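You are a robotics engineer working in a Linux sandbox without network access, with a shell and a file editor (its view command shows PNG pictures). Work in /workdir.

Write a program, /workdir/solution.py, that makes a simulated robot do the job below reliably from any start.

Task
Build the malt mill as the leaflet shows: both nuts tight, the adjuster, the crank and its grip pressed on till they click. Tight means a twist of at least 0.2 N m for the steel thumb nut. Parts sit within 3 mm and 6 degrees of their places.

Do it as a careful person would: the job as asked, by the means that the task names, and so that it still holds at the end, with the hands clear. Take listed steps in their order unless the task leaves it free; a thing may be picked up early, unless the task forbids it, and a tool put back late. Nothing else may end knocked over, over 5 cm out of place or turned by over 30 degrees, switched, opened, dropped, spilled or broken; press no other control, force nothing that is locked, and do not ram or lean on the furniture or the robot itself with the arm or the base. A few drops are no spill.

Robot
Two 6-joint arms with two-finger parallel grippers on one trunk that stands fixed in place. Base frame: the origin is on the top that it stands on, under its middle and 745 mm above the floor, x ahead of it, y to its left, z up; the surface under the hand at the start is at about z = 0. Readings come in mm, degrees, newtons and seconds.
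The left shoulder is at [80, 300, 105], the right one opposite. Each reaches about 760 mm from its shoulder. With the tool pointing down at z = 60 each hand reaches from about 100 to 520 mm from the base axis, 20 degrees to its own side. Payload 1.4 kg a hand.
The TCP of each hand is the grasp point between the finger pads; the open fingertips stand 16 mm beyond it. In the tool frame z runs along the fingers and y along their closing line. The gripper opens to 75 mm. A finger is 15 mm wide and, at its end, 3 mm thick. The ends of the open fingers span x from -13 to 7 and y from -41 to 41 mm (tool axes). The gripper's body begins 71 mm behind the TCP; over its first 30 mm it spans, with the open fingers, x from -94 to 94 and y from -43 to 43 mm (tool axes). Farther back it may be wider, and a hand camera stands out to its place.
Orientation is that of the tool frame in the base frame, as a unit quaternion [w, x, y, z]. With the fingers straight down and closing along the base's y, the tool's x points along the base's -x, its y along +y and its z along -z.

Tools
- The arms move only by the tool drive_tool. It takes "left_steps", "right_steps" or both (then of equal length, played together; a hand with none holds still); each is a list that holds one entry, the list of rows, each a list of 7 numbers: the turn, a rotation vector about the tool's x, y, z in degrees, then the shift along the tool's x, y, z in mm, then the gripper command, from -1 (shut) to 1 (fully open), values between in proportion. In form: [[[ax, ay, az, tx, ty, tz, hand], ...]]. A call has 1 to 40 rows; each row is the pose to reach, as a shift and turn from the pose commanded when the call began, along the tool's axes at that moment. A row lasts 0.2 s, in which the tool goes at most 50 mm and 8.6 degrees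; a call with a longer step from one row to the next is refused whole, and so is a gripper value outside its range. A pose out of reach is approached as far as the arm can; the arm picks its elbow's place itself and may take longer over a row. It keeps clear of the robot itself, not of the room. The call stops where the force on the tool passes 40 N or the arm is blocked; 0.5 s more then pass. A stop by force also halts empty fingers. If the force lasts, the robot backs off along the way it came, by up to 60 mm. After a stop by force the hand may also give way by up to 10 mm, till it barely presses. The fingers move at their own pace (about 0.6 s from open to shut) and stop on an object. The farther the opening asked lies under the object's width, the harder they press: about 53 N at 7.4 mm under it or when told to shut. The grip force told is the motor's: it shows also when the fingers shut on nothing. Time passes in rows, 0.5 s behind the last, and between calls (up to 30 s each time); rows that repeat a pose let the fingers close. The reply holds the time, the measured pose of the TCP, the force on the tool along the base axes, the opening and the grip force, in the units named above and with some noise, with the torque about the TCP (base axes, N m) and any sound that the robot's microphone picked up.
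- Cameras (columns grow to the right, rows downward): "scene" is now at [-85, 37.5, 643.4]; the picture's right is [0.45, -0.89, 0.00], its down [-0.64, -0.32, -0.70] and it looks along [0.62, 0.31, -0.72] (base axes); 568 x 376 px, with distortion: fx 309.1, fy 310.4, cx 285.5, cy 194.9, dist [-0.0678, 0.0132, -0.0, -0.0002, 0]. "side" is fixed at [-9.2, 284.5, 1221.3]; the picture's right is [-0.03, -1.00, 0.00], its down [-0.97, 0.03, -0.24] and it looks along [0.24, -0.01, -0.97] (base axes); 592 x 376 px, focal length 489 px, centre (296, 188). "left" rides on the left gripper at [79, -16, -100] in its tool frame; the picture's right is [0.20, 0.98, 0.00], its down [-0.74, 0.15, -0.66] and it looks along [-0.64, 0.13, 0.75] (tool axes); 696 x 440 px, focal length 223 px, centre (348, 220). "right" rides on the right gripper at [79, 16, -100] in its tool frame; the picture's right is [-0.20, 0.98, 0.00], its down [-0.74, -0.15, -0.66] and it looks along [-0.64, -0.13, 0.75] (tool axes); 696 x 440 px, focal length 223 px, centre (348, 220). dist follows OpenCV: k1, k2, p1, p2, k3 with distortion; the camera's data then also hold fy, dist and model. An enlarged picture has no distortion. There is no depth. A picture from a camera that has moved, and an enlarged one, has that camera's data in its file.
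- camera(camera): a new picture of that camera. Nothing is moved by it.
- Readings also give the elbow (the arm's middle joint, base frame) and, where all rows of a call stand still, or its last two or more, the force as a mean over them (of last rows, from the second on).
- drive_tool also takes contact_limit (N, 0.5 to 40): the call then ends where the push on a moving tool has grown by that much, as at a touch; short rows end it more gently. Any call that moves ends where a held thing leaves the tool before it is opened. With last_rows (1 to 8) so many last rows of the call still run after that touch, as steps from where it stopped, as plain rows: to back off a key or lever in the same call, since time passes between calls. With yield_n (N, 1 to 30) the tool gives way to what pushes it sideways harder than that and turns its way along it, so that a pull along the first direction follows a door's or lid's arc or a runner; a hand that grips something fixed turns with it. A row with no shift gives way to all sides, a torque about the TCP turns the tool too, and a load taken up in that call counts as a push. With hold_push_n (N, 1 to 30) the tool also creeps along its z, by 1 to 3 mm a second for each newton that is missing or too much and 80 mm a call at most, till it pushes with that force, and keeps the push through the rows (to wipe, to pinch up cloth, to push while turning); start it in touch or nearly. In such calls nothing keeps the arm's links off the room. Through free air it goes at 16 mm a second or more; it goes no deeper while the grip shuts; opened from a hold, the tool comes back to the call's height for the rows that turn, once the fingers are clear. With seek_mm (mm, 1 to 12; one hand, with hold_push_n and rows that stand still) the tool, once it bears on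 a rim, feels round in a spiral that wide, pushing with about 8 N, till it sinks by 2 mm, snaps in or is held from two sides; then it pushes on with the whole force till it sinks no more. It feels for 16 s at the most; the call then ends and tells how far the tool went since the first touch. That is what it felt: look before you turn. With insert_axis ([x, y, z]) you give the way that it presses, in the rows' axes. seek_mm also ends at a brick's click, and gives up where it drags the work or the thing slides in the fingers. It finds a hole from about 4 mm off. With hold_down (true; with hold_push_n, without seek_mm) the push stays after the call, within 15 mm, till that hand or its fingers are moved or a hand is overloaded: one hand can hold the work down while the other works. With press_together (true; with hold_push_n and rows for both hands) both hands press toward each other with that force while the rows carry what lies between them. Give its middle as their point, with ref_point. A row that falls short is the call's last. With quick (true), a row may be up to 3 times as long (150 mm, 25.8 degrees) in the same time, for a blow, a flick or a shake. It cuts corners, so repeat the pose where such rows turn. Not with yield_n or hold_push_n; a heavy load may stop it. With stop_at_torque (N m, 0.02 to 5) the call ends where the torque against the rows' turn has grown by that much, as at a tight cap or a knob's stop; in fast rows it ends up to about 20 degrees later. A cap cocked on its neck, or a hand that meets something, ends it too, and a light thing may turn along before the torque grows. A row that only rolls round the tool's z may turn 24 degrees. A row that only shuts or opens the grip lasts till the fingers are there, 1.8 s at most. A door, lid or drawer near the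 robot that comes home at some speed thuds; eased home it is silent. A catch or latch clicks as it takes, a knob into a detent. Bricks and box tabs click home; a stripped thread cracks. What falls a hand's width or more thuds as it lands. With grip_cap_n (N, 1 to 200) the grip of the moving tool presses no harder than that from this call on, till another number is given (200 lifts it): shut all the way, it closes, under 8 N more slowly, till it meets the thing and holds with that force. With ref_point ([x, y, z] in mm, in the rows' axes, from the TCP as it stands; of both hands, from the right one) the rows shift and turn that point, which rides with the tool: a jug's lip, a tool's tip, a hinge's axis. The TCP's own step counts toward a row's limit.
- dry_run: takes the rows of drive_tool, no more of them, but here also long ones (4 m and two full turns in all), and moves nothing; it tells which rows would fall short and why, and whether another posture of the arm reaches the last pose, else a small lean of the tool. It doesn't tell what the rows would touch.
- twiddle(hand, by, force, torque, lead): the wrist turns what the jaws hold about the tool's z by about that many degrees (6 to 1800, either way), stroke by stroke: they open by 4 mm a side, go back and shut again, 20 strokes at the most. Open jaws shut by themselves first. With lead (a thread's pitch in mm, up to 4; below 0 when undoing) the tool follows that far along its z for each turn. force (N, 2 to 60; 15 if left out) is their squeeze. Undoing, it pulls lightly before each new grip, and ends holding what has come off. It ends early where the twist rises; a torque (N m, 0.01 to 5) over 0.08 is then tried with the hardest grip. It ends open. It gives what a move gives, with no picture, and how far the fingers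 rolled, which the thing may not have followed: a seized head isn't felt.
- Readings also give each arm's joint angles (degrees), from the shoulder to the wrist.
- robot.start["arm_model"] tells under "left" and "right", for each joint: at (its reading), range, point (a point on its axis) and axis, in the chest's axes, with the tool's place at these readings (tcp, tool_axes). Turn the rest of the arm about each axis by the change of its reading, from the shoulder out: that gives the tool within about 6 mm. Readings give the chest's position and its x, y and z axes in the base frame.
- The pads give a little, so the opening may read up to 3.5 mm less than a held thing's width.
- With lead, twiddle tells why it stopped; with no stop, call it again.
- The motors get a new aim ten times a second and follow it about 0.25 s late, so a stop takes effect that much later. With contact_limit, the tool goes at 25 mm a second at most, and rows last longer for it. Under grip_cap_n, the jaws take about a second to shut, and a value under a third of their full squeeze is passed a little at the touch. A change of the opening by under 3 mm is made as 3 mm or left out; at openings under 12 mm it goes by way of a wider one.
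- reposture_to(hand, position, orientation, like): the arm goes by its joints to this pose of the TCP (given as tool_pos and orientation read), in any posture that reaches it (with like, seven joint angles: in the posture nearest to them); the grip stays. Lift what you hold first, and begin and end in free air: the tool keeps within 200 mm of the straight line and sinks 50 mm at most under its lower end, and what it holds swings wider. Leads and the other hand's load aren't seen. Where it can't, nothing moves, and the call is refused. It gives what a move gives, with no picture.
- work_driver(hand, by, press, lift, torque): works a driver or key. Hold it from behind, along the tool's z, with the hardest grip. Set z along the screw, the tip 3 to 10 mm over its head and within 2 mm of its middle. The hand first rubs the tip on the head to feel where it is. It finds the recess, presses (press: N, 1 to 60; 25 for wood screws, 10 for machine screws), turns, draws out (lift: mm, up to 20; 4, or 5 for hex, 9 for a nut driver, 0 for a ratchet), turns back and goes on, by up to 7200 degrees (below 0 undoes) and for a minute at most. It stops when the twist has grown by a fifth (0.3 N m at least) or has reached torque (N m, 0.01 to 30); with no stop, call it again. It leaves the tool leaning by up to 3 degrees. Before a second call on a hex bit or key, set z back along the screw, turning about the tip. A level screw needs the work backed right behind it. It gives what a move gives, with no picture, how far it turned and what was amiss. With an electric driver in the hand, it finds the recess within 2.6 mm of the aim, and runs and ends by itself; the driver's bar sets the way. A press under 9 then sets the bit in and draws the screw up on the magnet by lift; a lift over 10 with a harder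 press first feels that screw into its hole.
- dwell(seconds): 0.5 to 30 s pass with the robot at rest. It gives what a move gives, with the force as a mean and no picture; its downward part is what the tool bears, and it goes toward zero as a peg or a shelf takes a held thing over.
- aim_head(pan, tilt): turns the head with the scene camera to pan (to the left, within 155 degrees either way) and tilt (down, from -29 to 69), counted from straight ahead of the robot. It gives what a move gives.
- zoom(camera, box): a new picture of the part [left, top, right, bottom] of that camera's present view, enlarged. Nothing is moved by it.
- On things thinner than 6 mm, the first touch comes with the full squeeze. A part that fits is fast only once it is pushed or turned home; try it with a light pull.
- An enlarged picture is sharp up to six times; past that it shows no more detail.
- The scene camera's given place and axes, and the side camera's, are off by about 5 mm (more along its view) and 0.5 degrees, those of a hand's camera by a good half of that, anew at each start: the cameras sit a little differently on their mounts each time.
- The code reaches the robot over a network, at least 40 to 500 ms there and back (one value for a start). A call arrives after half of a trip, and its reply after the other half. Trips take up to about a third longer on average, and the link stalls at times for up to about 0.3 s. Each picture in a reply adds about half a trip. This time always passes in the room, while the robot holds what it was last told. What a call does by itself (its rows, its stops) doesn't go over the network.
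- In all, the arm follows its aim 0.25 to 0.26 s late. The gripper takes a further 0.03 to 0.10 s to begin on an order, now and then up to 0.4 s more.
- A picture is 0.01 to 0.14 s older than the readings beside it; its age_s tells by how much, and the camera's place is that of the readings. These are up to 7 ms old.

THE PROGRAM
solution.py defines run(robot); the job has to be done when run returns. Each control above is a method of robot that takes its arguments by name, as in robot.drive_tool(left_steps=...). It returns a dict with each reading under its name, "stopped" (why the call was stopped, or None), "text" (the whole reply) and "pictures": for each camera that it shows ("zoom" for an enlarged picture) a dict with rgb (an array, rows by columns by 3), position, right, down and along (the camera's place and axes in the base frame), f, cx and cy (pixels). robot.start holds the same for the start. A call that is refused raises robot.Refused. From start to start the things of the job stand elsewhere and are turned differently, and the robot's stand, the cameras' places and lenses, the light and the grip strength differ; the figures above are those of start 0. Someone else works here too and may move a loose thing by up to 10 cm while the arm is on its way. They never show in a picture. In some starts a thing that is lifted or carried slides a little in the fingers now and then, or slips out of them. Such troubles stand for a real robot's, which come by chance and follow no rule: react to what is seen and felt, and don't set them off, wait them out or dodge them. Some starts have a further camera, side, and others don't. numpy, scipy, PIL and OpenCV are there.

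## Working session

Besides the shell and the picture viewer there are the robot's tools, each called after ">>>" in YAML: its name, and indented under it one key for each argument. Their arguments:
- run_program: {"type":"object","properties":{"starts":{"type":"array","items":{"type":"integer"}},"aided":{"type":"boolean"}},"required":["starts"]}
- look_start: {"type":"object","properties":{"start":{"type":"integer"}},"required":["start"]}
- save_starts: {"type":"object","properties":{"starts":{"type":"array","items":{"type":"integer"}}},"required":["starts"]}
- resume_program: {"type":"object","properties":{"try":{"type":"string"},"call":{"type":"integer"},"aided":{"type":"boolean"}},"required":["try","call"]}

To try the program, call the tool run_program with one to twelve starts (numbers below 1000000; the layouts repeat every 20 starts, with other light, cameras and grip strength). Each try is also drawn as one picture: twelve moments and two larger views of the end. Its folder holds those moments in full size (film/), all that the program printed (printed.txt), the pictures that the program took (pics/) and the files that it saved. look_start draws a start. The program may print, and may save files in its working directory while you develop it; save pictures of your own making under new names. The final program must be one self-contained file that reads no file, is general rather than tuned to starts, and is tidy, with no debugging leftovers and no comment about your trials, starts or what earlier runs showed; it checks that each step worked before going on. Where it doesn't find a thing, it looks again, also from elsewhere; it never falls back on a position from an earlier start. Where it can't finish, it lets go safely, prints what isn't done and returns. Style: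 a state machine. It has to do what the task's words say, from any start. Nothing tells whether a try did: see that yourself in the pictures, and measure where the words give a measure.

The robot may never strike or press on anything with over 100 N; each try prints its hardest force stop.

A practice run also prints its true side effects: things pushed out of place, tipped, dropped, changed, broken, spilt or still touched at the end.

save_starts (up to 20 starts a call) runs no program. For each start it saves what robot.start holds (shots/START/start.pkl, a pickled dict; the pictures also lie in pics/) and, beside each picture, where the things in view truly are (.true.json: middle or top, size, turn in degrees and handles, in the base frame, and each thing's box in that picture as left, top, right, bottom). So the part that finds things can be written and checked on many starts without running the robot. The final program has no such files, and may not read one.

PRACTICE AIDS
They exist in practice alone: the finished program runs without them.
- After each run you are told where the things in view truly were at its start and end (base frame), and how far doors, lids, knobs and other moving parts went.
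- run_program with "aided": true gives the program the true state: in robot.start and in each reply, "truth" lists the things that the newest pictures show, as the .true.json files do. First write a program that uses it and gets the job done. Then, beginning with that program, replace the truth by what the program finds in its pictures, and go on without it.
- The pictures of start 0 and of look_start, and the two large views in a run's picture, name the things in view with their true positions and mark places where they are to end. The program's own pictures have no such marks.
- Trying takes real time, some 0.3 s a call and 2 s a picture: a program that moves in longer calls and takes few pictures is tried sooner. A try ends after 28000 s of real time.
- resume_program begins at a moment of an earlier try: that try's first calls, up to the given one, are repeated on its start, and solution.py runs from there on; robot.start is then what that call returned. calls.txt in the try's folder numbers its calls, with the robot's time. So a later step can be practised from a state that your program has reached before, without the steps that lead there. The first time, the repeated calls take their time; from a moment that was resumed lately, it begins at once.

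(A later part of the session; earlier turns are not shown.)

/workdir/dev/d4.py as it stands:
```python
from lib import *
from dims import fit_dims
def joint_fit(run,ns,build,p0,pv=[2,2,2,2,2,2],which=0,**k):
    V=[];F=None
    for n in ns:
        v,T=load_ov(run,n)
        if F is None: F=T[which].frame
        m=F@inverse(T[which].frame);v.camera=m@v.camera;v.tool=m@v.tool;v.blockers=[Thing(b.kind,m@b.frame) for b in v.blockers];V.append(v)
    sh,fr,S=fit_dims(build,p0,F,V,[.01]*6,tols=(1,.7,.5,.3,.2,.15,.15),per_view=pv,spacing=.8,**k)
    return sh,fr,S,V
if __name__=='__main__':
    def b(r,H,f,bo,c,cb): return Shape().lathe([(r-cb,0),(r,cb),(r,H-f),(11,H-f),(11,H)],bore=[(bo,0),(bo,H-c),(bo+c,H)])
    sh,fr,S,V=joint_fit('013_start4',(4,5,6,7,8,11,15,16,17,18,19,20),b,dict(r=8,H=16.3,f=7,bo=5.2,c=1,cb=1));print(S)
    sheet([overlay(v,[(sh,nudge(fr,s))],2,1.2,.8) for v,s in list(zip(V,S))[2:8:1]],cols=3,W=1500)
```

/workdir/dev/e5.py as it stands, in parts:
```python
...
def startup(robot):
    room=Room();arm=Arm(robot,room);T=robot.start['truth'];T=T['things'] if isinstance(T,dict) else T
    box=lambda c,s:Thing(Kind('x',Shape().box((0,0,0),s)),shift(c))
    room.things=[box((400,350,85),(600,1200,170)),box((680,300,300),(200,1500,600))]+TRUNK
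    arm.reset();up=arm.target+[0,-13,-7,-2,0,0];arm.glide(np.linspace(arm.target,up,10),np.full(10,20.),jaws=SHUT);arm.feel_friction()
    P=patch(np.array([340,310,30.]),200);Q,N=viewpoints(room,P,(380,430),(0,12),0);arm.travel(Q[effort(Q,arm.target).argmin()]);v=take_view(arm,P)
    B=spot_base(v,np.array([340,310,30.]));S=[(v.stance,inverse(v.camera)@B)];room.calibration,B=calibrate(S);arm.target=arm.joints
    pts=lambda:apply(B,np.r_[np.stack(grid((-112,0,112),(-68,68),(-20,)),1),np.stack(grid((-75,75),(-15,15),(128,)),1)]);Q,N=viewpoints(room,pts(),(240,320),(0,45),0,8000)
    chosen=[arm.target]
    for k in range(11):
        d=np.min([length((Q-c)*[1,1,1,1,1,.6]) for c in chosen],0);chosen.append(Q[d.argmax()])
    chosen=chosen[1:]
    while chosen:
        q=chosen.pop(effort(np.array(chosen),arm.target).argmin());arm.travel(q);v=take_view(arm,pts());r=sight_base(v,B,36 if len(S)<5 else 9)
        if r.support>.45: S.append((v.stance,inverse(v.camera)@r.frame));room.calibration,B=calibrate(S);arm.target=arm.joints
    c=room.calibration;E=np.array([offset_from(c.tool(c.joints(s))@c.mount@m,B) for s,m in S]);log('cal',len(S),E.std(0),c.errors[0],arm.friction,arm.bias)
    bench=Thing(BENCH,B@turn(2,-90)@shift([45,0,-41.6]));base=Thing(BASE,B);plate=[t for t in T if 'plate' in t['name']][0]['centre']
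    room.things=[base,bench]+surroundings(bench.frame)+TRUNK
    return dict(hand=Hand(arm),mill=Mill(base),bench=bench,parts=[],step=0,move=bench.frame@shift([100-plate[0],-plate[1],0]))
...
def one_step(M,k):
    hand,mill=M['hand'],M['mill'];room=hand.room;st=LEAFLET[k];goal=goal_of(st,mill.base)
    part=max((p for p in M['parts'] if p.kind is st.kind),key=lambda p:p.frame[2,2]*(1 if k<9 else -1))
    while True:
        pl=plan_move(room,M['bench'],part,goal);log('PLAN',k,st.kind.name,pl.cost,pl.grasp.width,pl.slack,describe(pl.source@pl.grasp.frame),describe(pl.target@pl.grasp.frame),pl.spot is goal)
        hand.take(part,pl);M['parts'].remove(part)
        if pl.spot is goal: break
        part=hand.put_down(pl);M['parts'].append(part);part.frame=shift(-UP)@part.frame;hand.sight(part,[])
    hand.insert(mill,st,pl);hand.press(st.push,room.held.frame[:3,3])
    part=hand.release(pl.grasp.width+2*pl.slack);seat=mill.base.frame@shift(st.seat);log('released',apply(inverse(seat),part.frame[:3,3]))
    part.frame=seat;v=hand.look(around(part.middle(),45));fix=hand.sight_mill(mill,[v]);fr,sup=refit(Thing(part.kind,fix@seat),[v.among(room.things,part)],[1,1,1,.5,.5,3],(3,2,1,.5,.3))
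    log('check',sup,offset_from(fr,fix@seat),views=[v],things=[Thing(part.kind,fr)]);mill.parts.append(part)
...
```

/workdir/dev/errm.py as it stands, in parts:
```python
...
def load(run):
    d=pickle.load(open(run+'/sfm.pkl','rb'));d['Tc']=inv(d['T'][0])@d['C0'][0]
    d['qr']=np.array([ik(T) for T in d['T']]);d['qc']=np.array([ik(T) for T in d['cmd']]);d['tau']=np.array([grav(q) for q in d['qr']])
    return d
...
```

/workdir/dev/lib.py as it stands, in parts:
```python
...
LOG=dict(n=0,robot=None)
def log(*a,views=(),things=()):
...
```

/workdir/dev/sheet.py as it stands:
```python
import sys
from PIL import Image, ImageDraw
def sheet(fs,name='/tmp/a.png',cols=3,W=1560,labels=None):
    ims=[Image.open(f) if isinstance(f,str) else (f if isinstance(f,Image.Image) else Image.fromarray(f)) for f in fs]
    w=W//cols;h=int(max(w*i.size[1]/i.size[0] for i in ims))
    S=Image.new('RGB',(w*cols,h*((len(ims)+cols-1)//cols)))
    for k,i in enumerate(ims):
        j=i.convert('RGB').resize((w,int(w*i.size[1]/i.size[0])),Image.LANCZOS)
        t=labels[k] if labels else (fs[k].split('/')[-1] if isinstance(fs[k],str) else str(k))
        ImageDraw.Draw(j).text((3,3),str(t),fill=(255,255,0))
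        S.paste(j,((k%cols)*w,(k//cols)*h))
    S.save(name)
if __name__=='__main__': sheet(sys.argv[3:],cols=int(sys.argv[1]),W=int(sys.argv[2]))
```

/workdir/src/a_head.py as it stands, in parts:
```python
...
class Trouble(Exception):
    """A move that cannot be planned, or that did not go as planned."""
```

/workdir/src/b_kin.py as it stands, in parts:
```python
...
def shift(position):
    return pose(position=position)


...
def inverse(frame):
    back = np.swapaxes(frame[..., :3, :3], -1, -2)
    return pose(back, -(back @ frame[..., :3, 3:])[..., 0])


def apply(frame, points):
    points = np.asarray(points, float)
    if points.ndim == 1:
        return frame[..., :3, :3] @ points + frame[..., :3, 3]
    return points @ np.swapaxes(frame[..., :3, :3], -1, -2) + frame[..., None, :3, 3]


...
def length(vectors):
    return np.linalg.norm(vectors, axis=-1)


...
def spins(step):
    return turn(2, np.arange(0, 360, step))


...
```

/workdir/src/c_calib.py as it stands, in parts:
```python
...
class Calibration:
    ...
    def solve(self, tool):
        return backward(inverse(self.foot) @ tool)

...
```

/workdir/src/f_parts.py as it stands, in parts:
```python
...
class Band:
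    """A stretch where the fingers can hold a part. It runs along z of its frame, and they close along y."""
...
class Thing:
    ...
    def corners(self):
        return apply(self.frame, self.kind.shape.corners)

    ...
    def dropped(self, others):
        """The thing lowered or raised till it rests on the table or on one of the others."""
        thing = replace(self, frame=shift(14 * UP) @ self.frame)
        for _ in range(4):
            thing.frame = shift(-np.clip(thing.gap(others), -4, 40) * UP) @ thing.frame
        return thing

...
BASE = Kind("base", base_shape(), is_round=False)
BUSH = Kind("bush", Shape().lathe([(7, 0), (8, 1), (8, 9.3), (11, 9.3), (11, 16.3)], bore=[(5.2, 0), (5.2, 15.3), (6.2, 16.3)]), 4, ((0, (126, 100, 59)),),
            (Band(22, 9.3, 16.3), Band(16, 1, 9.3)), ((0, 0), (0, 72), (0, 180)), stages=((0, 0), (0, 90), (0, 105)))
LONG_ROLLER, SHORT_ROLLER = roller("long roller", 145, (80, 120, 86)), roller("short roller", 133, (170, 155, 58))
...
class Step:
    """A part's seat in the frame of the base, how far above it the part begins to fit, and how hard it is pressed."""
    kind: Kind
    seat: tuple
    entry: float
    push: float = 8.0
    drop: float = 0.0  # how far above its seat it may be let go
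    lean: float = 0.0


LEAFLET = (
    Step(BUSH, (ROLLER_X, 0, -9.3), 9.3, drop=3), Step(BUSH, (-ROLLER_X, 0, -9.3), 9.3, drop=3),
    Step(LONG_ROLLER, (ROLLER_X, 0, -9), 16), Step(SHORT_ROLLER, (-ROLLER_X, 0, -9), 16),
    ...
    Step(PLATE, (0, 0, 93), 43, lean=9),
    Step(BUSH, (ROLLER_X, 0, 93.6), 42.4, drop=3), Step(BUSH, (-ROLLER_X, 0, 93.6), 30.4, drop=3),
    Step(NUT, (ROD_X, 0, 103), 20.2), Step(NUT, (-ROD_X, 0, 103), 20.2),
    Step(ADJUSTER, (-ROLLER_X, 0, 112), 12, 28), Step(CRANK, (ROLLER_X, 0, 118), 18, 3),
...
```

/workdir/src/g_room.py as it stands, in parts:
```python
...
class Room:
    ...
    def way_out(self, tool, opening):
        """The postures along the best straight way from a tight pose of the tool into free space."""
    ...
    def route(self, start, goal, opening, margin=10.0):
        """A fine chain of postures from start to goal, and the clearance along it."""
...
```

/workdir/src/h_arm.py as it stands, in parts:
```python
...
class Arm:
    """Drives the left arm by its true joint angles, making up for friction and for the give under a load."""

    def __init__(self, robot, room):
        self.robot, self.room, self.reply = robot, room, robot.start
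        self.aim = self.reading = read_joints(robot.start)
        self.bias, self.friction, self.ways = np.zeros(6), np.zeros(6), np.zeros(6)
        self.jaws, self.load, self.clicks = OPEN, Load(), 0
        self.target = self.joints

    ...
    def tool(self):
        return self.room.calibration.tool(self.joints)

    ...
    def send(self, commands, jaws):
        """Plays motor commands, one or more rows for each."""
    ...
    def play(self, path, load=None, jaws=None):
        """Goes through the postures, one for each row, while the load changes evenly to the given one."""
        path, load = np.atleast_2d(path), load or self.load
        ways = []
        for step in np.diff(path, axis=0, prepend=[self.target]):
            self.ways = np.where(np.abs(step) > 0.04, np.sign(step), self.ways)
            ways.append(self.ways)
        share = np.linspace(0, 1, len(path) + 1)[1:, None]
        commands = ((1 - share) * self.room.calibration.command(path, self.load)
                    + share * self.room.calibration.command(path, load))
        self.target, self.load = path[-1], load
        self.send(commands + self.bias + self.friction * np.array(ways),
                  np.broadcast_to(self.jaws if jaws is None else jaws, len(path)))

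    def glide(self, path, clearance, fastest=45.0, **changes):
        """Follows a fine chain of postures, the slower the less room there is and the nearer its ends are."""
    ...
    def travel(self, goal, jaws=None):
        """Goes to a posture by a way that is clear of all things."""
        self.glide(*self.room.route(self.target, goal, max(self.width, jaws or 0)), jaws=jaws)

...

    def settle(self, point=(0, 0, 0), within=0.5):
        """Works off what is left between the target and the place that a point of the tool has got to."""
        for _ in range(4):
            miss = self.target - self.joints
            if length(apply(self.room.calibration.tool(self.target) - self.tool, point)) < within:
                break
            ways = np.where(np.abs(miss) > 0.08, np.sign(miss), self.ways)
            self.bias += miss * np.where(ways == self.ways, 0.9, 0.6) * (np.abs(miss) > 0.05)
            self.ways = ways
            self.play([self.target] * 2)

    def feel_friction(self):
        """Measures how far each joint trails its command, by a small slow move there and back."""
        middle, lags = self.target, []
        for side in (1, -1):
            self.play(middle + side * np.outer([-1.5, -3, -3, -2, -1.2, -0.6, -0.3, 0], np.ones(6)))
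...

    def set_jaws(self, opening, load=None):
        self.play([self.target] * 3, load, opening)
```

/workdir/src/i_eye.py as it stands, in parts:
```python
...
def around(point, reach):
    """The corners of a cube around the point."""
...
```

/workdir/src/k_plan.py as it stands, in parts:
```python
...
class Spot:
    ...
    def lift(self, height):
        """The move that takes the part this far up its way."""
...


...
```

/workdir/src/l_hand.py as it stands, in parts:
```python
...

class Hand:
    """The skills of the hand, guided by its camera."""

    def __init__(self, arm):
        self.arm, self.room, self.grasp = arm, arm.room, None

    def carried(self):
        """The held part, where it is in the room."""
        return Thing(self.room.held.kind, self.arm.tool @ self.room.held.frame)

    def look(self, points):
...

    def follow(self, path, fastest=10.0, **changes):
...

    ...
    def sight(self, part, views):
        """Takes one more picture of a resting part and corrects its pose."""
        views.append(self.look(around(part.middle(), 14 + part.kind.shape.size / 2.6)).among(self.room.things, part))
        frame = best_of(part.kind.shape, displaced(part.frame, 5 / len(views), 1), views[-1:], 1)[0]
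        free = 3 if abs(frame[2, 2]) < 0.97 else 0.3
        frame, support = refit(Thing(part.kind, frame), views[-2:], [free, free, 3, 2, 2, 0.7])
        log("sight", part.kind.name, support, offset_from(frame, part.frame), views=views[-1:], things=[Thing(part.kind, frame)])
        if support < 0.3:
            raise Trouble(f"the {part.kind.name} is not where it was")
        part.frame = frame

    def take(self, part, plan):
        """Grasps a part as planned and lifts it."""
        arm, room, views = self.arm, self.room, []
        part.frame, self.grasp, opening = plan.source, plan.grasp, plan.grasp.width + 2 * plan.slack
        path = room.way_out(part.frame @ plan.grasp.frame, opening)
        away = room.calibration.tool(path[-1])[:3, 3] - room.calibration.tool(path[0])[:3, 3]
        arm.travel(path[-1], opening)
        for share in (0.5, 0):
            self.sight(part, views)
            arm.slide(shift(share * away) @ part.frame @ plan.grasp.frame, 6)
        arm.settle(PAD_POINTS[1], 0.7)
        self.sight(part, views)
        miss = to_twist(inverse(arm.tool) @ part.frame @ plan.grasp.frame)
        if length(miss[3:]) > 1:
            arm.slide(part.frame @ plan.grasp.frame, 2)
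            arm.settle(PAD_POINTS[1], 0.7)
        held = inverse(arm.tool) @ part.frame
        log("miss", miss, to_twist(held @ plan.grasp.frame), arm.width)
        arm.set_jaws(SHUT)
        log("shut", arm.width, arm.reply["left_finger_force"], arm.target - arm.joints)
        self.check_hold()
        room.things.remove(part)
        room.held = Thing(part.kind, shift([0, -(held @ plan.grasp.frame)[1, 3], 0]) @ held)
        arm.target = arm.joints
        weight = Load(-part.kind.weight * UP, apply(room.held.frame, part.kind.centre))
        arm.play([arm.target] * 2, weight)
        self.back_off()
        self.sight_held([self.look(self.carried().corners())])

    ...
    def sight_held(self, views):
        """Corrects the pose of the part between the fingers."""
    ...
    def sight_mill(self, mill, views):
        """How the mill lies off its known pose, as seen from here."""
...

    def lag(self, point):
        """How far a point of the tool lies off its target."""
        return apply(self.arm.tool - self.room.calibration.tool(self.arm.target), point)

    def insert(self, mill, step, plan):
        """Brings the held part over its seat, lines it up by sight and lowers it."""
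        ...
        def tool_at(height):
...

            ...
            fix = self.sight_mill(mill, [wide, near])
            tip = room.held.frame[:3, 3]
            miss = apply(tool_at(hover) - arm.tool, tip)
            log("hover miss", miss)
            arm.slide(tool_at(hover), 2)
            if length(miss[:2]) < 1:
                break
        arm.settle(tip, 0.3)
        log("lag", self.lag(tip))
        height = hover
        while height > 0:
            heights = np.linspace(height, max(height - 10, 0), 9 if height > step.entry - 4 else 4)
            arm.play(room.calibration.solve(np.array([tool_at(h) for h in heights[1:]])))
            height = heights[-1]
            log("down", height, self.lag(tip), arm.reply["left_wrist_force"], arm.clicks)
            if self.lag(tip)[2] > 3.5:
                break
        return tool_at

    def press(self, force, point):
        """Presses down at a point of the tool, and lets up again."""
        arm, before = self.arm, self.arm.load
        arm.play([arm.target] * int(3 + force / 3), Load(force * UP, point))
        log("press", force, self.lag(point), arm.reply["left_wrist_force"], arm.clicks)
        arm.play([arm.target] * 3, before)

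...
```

View /tmp/a.png

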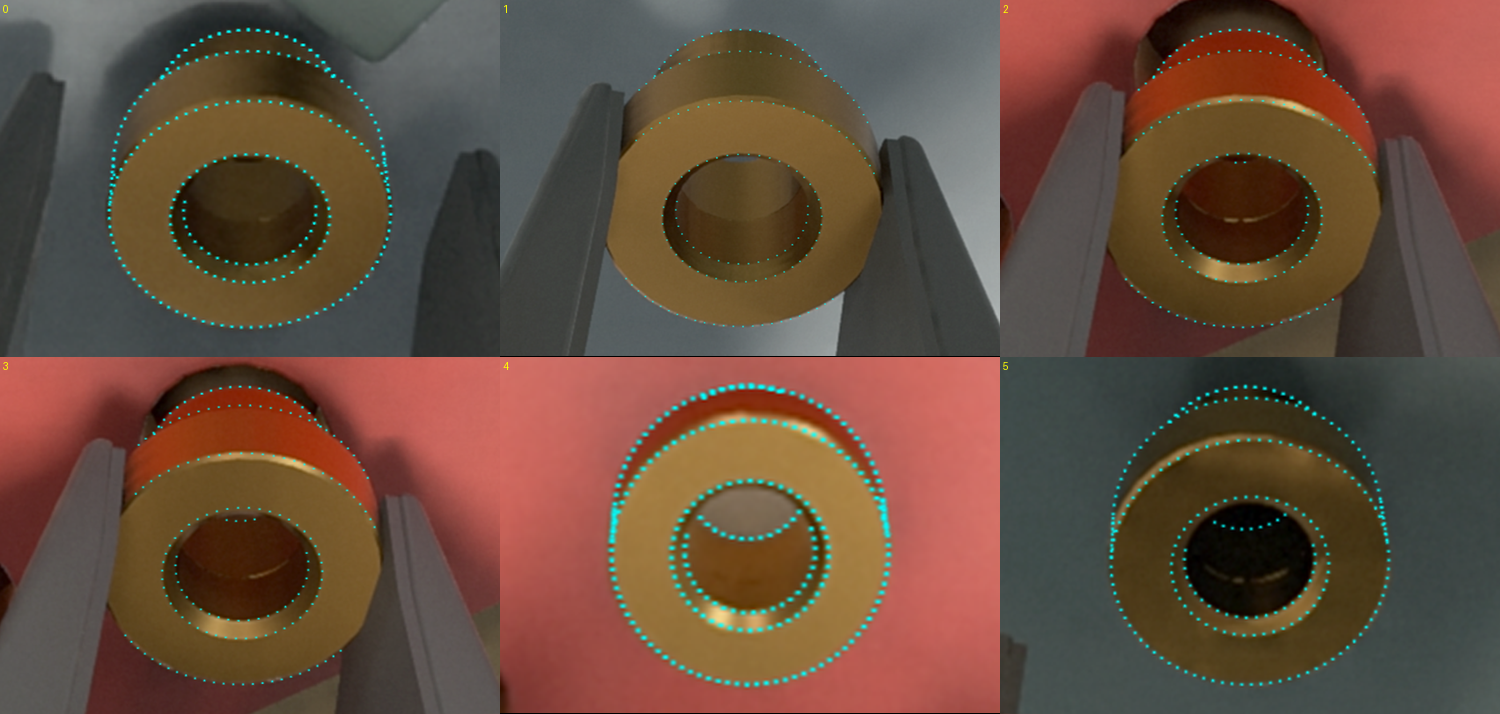

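```bash
cd /workdir && python - <<'EOF'
p='/workdir/src/f_parts.py';s=open(p).read()
s=s.replace("[(7, 0), (8, 1), (8, 9.3), (11, 9.3), (11, 16.3)], bore=[(5.2, 0), (5.2, 15.3), (6.2, 16.3)]","[(7.4, 0), (8, 0.6), (8, 9), (11, 9), (11, 15.65), (10.65, 16)], bore=[(5.2, 0), (5.2, 15), (6.2, 16)]")
s=s.replace("Band(22, 9.3, 16.3), Band(16, 1, 9.3)","Band(22, 9, 16), Band(16, 1, 9)").replace("-9.3), 9.3","-9), 9").replace("93.6), 42.4","94), 42").replace("93.6), 30.4","94), 30")
open(p,'w').write(s)
p='/workdir/src/l_hand.py';s=open(p).read()
s=s.replace("if support < 0.3:","if support < 0.2:")
s=s.replace('''        log("lag", self.lag(tip))
''','''        log("lag", self.lag(tip))
        if LOG.get("hook"): return LOG["hook"](self, step, tool_at, tip)
''')
open(p,'w').write(s)
EOF
cat > dev/e7.py <<'EOF'
import sys;sys.path.insert(0,'/workdir/dev')
from lib import *
import e5
def hook(hand,step,tool_at,tip):
    arm=hand.arm;cal=hand.room.calibration;rng=np.random.default_rng(0);zero=apply(tool_at(step.entry),tip);pos=lambda:apply(arm.tool,tip)-zero;free=arm.load
    def path(P): return cal.solve(shift(np.array(P,float))@tool_at(step.entry))
    for k in range(22):
        a=rng.uniform(0,6.28);o=np.array([np.cos(a),np.sin(a),0])*(k%4)*.6
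        arm.play(path([o+2*UP]*3));p0=pos()
        arm.play(path([o+z*UP for z in (1,0,-1,-2,-3,-4,-5,-5)]));p1=pos();t=['try',o[:2],p0,p1,arm.reply['left_wrist_force']]
        if p1[2]>-2.5:
            th=np.arange(1,33)*np.pi/4;r=np.r_[np.linspace(.6,2.6,26),np.linspace(2.2,0,6)]
            arm.play(path(o+np.c_[r*np.cos(th),r*np.sin(th),np.full(32,-4.)]));t+=['wiggle',pos()]
        log(*t);arm.play(path([o+z*UP for z in (-3,-1,1,3,4)]))
    v=hand.look(around(zero+8*UP,25));hand.sight_held([v])
    raise SystemExit
def run(robot):
    LOG['hook']=hook;e5.run(robot,4,[1],'/workdir/runs/013_start4/states/76.pkl')
EOF
cat > solution.py <<'EOF'
import sys;sys.path.insert(0,'/workdir/dev')
import e7
def run(robot): e7.run(robot)
EOF
```

```text
(no output)
```

>>> resume_program:
  try: "013_start4"
  call: 76

```text
start 4: the program ran to its end; ended at 313 s after 107 calls; force stops 0; side effects: mm bush1 is still touched; picture: runs/016_start4/film.png
truly, at the start (base frame, mm): bronze bush middle [201.0, 704.0, 8.0], turned -104.0 degrees; bronze bush middle [303.0, 452.0, 20.0], turned 117.0 degrees; bronze bush middle [287.0, 676.0, 20.0], turned 103.0 degrees; bronze bush middle [297.0, 633.0, 20.0], turned 64.0 degrees; long drive roller middle [477.0, 645.0, 28.0], turned 97.0 degrees; short idler roller middle [448.0, 699.0, 66.0], turned -28.0 degrees; white thrust ring middle [404.0, 479.0, 17.0], turned 121.0 degrees; black spacer tube middle [470.0, 150.0, 59.0], turned -90.0 degrees; white thrust ring middle [355.0, 460.0, 17.0], turned -68.0 degrees; black spacer tube middle [470.0, 80.0, 59.0], turned -90.0 degrees; red end plate middle [460.0, 320.0, 27.0], turned -90.0 degrees; steel thumb nut middle [292.0, 172.0, 20.0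], turned -104.0 degrees; steel thumb nut middle [411.0, 112.0, 20.0], turned 103.0 degrees; yellow gap adjuster middle [330.0, 20.0, 20.0], turned -143.0 degrees; green crank middle [370.0, 80.0, 46.0], turned 90.0 degrees; wooden crank grip middle [208.0, 70.0, 24.0], turned 176.0 degrees
truly, at the end (base frame, mm): bronze bush middle [315.0, 337.0, 41.0], turned 96.0 degrees; bronze bush middle [315.0, 304.0, 52.0], turned 34.0 degrees; bronze bush middle [287.0, 676.0, 20.0], turned 103.0 degrees; bronze bush middle [297.0, 633.0, 20.0], turned 64.0 degrees; long drive roller middle [478.0, 636.0, 28.0], turned 96.0 degrees; short idler roller middle [448.0, 699.0, 66.0], turned -28.0 degrees; white thrust ring middle [404.0, 479.0, 17.0], turned 121.0 degrees; black spacer tube middle [470.0, 150.0, 59.0], turned -90.0 degrees; white thrust ring middle [355.0, 460.0, 17.0], turned -67.0 degrees; black spacer tube middle [470.0, 80.0, 59.0], turned -90.0 degrees; red end plate middle [460.0, 320.0, 27.0], turned -90.0 degrees; steel thumb nut middle [292.0, 172.0, 20.0], turned -104.0 degrees; steel thumb nut middle [411.0, 112.0, 20.0], turned 103.0 degrees; yellow gap adjuster middle [330.0, 20.0, 20.0], turned -142.0 degrees; green crank middle [370.0, 80.0, 46.0], turned 90.0 degrees; wooden crank grip middle [207.0, 65.0, 23.0], turned -103.0 degrees
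```

```bash
cd /workdir/runs/ && ls | tail -2 && cat 016*/log.txt | tr -s ' '
```

```text
015_start7
016_start4
PLAN 1 bush 16.15 22 5 tilt0/-57 z36 tilt0/-138 z60 True @76
sight bush 0.55 [ 0.1 0.1 0. -0.3 0.1 2. ] #1 @79
sight bush 0.50 [ 0.1 0.1 0. 0.4 -0.2 1.2] #2 @81
sight bush 0.45 [-0. -0.1 -0. -0.3 0.5 -0.9] #3 @83
miss [-0. 0.2 0.1 -0.9 0.5 1. ] [-0.1 -0.2 -0.1 -0.6 -0.1 0.1] 32.20 @84
shut 21.00 58.10 [-0. 0.1 -0.1 0.1 0.2 0.1] @85
held 0.58 [ 0.2 -0.4 0. 0.5 0.3 -0.2] 21.00 #4 @88
held 0.59 [-0.1 0.3 -0. 0.1 0. -0.1] 21.00 #5 @96
mill 0.66 [ 0.1 -0.2 0. -0.1 0.2 1.1] #6 #7 @96
hover miss [-1. 0.7 1.8] @96
held 0.59 [-0. 0.2 -0. 0.1 -0. -0.1] 21.00 #8 @103
mill 0.67 [ 0.1 -0.2 0.1 -0.2 0.6 1.4] #9 #10 @103
hover miss [-1.5 0.2 -1.3] @103
held 0.58 [ 0. -0.1 0. 0. -0. 0. ] 21.00 #11 @110
mill 0.67 [ 0. -0.2 -0. -0.3 -0.6 1.1] #12 #13 @110
hover miss [ 0.4 -1.3 -0.3] @110
lag [ 0.5 -0.4 -0.3] @115
try [-0. -0.] [-0.2 0.3 0.7] [-0.7 0.9 -5.6] [1.1 0.1 1. ] @117
try [-0.1 0.6] [-0.4 0.2 2. ] [-0.4 0.9 -5.3] [-0.9 -0.4 -0.2] @120
try [1.2 0.3] [0.1 0.2 0.9] [ 0.2 0.3 -5.6] [ 0.3 0.1 -0.4] @123
try [1.8 0.2] [0.7 0.2 1.3] [ 0.2 0.4 -5.8] [ 0.2 -0.3 -1. ] @126
try [ 0. -0.] [0.2 0. 2.3] [-0.7 -0.3 -5.3] [-0.7 0.4 -0.4] @129
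try [ 0.5 -0.3] [ 0.3 -0.4 2.1] [ 0. -0.5 -5.2] [-0.2 0.5 0.5] @132
try [-0.9 -0.7] [-0.2 0.1 1.7] [-0.5 -0.3 -6.2] [-0.6 -0.1 0.9] @135
try [-0.2 -1.8] [-0.8 -0.4 0.8] [-0.1 -0.4 -5.9] [-0.7 -0.4 -0.4] @138
try [-0. -0.] [-0.7 1.4 1.5] [-1. 0.3 -4.8] [-0.4 -0.3 0.6] @141
try [ 0.6 -0.2] [-0.3 0.3 1.2] [-0.5 0.5 -6.6] [-0.4 1.1 -0.3] @144
try [ 0.5 -1.1] [0.4 0.4 1.1] [-0.2 0.4 -5.4] [ 0.2 0.2 -0.1] @147
try [1.8 0. ] [1.2 0.9 1.2] [ 0.4 1.2 -5.1] [ 0.2 -0.8 0.3] @150
try [ 0. -0.] [0.1 0.6 2.1] [-0.5 0.3 -6.4] [ 0.3 0.4 -0.4] @153
try [0.6 0.1] [0.9 0.4 1.9] [ 0.2 0.7 -4.8] [-0.3 -0.4 -0.2] @156
try [-0.2 -1.2] [ 0.1 -1. 2.4] [-0.4 -0.1 -5.6] [-0.5 0.4 -0.4] @159
try [0.8 1.6] [-0.6 1. 0.5] [ 0.3 1.1 -5.9] [ 0.1 -0.9 -0.4] @162
try [ 0. -0.] [0.6 0.4 2.2] [ 0.3 0.2 -6. ] [ 0.2 0.3 -0.3] @165
try [-0.6 -0.2] [ 0.3 -0.3 2.2] [ 0.2 0.4 -5.5] [-0.2 0.5 1. ] @168
try [-0.4 1.1] [-0.3 1. 0.9] [-0.1 0.9 -5.4] [-0.1 -1.1 0.2] @171
try [-1.6 0.8] [-1.9 1. 2.9] [-1.7 0.7 1.2] [ 0. -0.6 6. ] wiggle [-2.3 1.2 1.4] @175
try [0. 0.] [-0.9 0.2 1.1] [ 0.3 0.1 -5.1] [ 0.1 0.9 -0.9] @178
try [0.4 0.4] [0.7 0.9 1.1] [ 0.3 0.6 -5. ] [ 0.2 -0.4 0.7] @181
held 0.64 [-0. 0.1 -0. 0. -0. -0.1] 21.00 #14 @183
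```

```bash
cd /workdir
python - <<'EOF'
p='/workdir/src/h_arm.py';s=open(p).read()
s=s.replace('"""Drives the left arm by its true joint angles, making up for friction and for the give under a load."""','"""Drives the left arm by its true joint angles, making up for its give under a load."""')
s=s.replace("self.bias, self.friction, self.ways = np.zeros(6), np.zeros(6), np.zeros(6)","self.bias, self.ways = np.zeros(6), np.zeros(6)")
s=s.replace('''        ways = []
        for step in np.diff(path, axis=0, prepend=[self.target]):
            self.ways = np.where(np.abs(step) > 0.04, np.sign(step), self.ways)
            ways.append(self.ways)
''','''        for step in np.diff(path, axis=0, prepend=[self.target]):
            self.ways = np.clip(self.ways + 5 * step, -1, 1)
''')
s=s.replace('''        self.send(commands + self.bias + self.friction * np.array(ways),
                  np.broadcast_to(self.jaws if jaws is None else jaws, len(path)))''','''        self.send(commands + self.bias, np.broadcast_to(self.jaws if jaws is None else jaws, len(path)))''')
s=s.replace('''        self.glide(*self.room.route(''','''        self.bias = np.zeros(6)
        self.glide(*self.room.route(''')
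i=s.index("    def settle(");j=s.index("    def set_jaws")
s=s[:i]+'''    def lag(self, point=(0, 0, 0)):
        """How far a point of the tool lies off its target."""
        return apply(self.tool - self.room.calibration.tool(self.target), point)

    def settle(self, point=(0, 0, 0)):
        """Works off what is left between the target and the place that a point of the tool has got to."""
        for gain in (0.8, 0.5, 0.4):
            if length(self.lag(point)) < 0.5 / gain ** 0.5:
                break
            self.bias += gain * (self.target - self.joints)
            self.play([self.target] * 2)

'''+s[j:]
open(p,'w').write(s)

p='/workdir/src/l_hand.py';s=open(p).read()
s=s.replace("arm.settle(PAD_POINTS[1], 0.7)","arm.settle()")
i=s.index("    def lag(self, point):");j=s.index("    def press(")
s=s[:i]+'''    def line_up(self, mill, mouth):
        """Looks at the held part and at the mill around the mouth of its seat; returns how the mill lies off."""
        wide = self.look(np.concatenate([around(mouth, 50), self.carried().corners()]))
        near = self.look(around(mouth + 8 * UP, 19))
        self.sight_held([wide, near])
        return self.sight_mill(mill, [wide, near])

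    def insert(self, mill, step, plan):
        """Brings the held part over its seat, lines it up by sight and lowers it, trying around where it catches."""
        arm, room, fix = self.arm, self.room, np.eye(4)

        def tool_at(height):
            return fix @ plan.spot.lift(height - step.drop) @ plan.target @ inverse(room.held.frame)

        def go(heights, offset):
            arm.play(room.calibration.solve(np.array([shift(offset) @ tool_at(h) for h in [*heights, heights[-1]]])))
            log("go", heights[-1], offset, arm.lag(room.held.frame[:3, 3]), arm.reply["left_wrist_force"], arm.clicks)
            return heights[-1] + arm.lag(room.held.frame[:3, 3])[2]

        height = step.entry + 4
        path = room.way_out(tool_at(height), arm.width)
        arm.travel(path[-1])
        self.follow(path[::-1])
        for attempt, offset in enumerate(PECKS):
            if attempt in (0, 2, 9):
                fix = self.line_up(mill, apply(plan.target, (height - 4 - step.drop) * UP))
            go([height], offset)
            arm.settle(room.held.frame[:3, 3])
            aim, reached, stride = height, height, 9
            while aim > 0 and reached < aim + 3:
                heights = np.linspace(aim, max(aim - stride, 0), 7 if stride == 9 else 4)[1:]
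                aim, reached, stride = heights[-1], go(heights, offset), 12
            if reached < step.slack:
                return
            height = min(reached + 3, step.entry + 4)
            go(np.linspace(aim, height, 4)[1:], offset)
        raise Trouble(f"the {step.kind.name} does not go in")

'''+s[j:]
s=s.replace("self.lag(point)","arm.lag(point)")
s=s.replace('''class Hand:''','''PECKS = [(0, 0, 0)] * 3 + [*apply(spins(60), [1.3, 0, 0])[[0, 3, 1, 4, 2, 5]], (0, 0, 0), *apply(spins(36), [2.4, 0, 0])]


class Hand:''')
open(p,'w').write(s)
p='/workdir/src/f_parts.py';s=open(p).read()
s=s.replace('''    lean: float = 0.0
''','''    lean: float = 0.0
    slack: float = 4.0  # how far above its seat it may stop before it is pressed
''')
s=s.replace("103), 20.2)","103), 20.2, slack=20)")
open(p,'w').write(s)
p='/workdir/dev/e5.py';s=open(p).read()
s=s.replace("arm.feel_friction()","").replace(",arm.friction,arm.bias","")
s=s.replace("part=max((p for p","part=max((p for p")
open(p,'w').write(s)
EOF
cat > solution.py <<'EOF'
import sys;sys.path.insert(0,'/workdir/dev')
import e5
def run(robot): e5.run(robot,4,range(1,11),'/workdir/runs/013_start4/states/76.pkl')
EOF
```

```text
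(no output)
```

>>> resume_program:
  try: "013_start4"
  call: 76

```text
start 4: the program crashed; ended at 233 s after 50 calls; force stops 0; side effects: none; picture: runs/017_start4/film.png
truly, at the start (base frame, mm): bronze bush middle [201.0, 704.0, 8.0], turned -104.0 degrees; bronze bush middle [303.0, 452.0, 20.0], turned 117.0 degrees; bronze bush middle [287.0, 676.0, 20.0], turned 103.0 degrees; bronze bush middle [297.0, 633.0, 20.0], turned 64.0 degrees; long drive roller middle [477.0, 645.0, 28.0], turned 97.0 degrees; short idler roller middle [448.0, 699.0, 66.0], turned -28.0 degrees; white thrust ring middle [404.0, 479.0, 17.0], turned 121.0 degrees; black spacer tube middle [470.0, 150.0, 59.0], turned -90.0 degrees; white thrust ring middle [355.0, 460.0, 17.0], turned -68.0 degrees; black spacer tube middle [470.0, 80.0, 59.0], turned -90.0 degrees; red end plate middle [460.0, 320.0, 27.0], turned -90.0 degrees; steel thumb nut middle [292.0, 172.0, 20.0], turned -104.0 degrees; steel thumb nut middle [411.0, 112.0, 20.0], turned 103.0 degrees; yellow gap adjuster middle [330.0, 20.0, 20.0], turned -143.0 degrees; green crank middle [370.0, 80.0, 46.0], turned 90.0 degrees; wooden crank grip middle [208.0, 70.0, 24.0], turned 176.0 degrees
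truly, at the end (base frame, mm): bronze bush middle [315.0, 337.0, 41.0], turned 96.0 degrees; bronze bush middle [315.0, 304.0, 41.0], turned 35.0 degrees; bronze bush middle [287.0, 676.0, 20.0], turned 103.0 degrees; bronze bush middle [297.0, 633.0, 20.0], turned 64.0 degrees; long drive roller middle [267.0, 529.0, 28.0], turned 60.0 degrees; short idler roller middle [448.0, 699.0, 66.0], turned -28.0 degrees; white thrust ring middle [404.0, 479.0, 17.0], turned 121.0 degrees; black spacer tube middle [470.0, 150.0, 59.0], turned -90.0 degrees; white thrust ring middle [355.0, 460.0, 17.0], turned -68.0 degrees; black spacer tube middle [470.0, 80.0, 59.0], turned -90.0 degrees; red end plate middle [460.0, 320.0, 27.0], turned -90.0 degrees; steel thumb nut middle [292.0, 172.0, 20.0], turned -104.0 degrees; steel thumb nut middle [411.0, 112.0, 20.0], turned 103.0 degrees; yellow gap adjuster middle [330.0, 20.0, 20.0], turned -143.0 degrees; green crank middle [370.0, 80.0, 46.0], turned 90.0 degrees; wooden crank grip middle [207.0, 65.0, 23.0], turned -103.0 degrees
Traceback (most recent call last):
  File "solution.py", line 3, in run
    def run(robot): e5.run(robot,4,range(1,11),'/workdir/runs/013_start4/states/76.pkl')
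                    ~~~~~~^^^^^^^^^^^^^^^^^^^^^^^^^^^^^^^^^^^^^^^^^^^^^^^^^^^^^^^^^^^^^^
  File "/workdir/dev/e5.py", line 46, in run
    one_step(M,k);save_state(M,robot,'step %d'%k)
    ~~~~~~~~^^^^^
  File "/workdir/dev/e5.py", line 36, in one_step
    part=hand.put_down(pl);M['parts'].append(part);part.frame=shift(-UP)@part.frame;hand.sight(part,[])
                                                                                    ~~~~~~~~~~^^^^^^^^^
  File "/workdir/src/l_hand.py", line 48, in sight
    raise Trouble(f"the {part.kind.name} is not where it was")
lib.Trouble: the long roller is not where it was
```

```bash
cd /workdir/runs/ && cat 017*/log.txt | tr -s ' '
```

```text
PLAN 1 bush 16.15 22 5 tilt0/-57 z36 tilt0/-138 z60 True @76
sight bush 0.56 [0.1 0.1 0. 0. 0.3 1.9] #1 @79
sight bush 0.57 [ 0.1 0.1 -0. 0.3 -0.3 1.1] #2 @81
sight bush 0.53 [ 0.1 0.1 -0. -0.2 0. -0.2] #3 @84
miss [-0. 0.1 0. -0.3 0.4 0.1] [-0. 0.1 0. -0.3 0.4 0.1] 32.20 @84
shut 21.00 58.40 [-0.1 -0. 0. 0.1 -0.2 -0.1] @85
held 0.59 [ 0. -0.3 0. 0.3 0.2 -0.1] 21.00 #4 @88
held 0.59 [-0.3 0.3 0. -0.1 -0. 0.1] 21.00 #5 @92
mill 0.66 [ 0.1 -0.2 0.1 -0.1 0.7 1. ] #6 #7 @92
go 13 (0, 0, 0) [-0. -1. -1.4] [ 0.4 -0.1 0. ] 0 @93
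go 4.00 (0, 0, 0) [-0. -0.3 2.6] [-0.5 -0.6 -1. ] 0 @95
go 0.00 (0, 0, 0) [0. 0.1 3.1] [-0.1 -0.5 -0.3] 0 @96
press 8.00 [-0.6 -0.4 1. ] [-0.5 -0.1 6.4] 0 @97
released [-0.2 0.2 2.2] @100
mill 0.61 [ 0. -0. -0.1 -0.2 -0.6 1.3] #8 @101
check 0.55 [ 0.1 -0.2 -0. -0.2 -0.3 2.1] #9 @101
STATE step 1 @101
PLAN 2 long roller 28.42 32 5 tilt-29/-175 z42 tilt-30/149 z40 False @101
sight long roller 0.45 [ 0.1 -0.5 -0.3 0.5 -7.1 -0.7] #10 @103
sight long roller 0.31 [-0. 0.1 0.3 1.1 -0.5 0.5] #11 @105
sight long roller 0.27 [ 0. -0.1 -0.5 -0.5 -0.4 0.1] #12 @110
miss [ 0.6 0.3 0.7 3.9 -3.3 6.8] [ 0.6 0.6 0. 3.6 -2.9 5.9] 41.90 @114
shut 29.30 58.40 [-0. 0.6 0.3 -0.5 0.4 -0.1] @115
held 0.35 [-0.3 -0.3 -0.2 1.8 0.4 1.2] 29.20 #13 @118
sight long roller 0.18 [-0.6 -1. -2. 5.9 5.7 -2.1] #14 @126
```

```bash
cd /workdir/runs/017_start4 && python ../../dev/sheet.py 3 1800 ov/009.jpg ov/011.jpg ov/012.jpg ov/013.jpg ov/014.jpg film/$(ls film | sed -n 11p); ls film
```

```text
00_140s.png
01_153s.png
02_153s.png
03_162s.png
04_172s.png
05_182s.png
06_182s.png
07_204s.png
08_215s.png
09_227s.png
10_227s.png
11_233s.png
```

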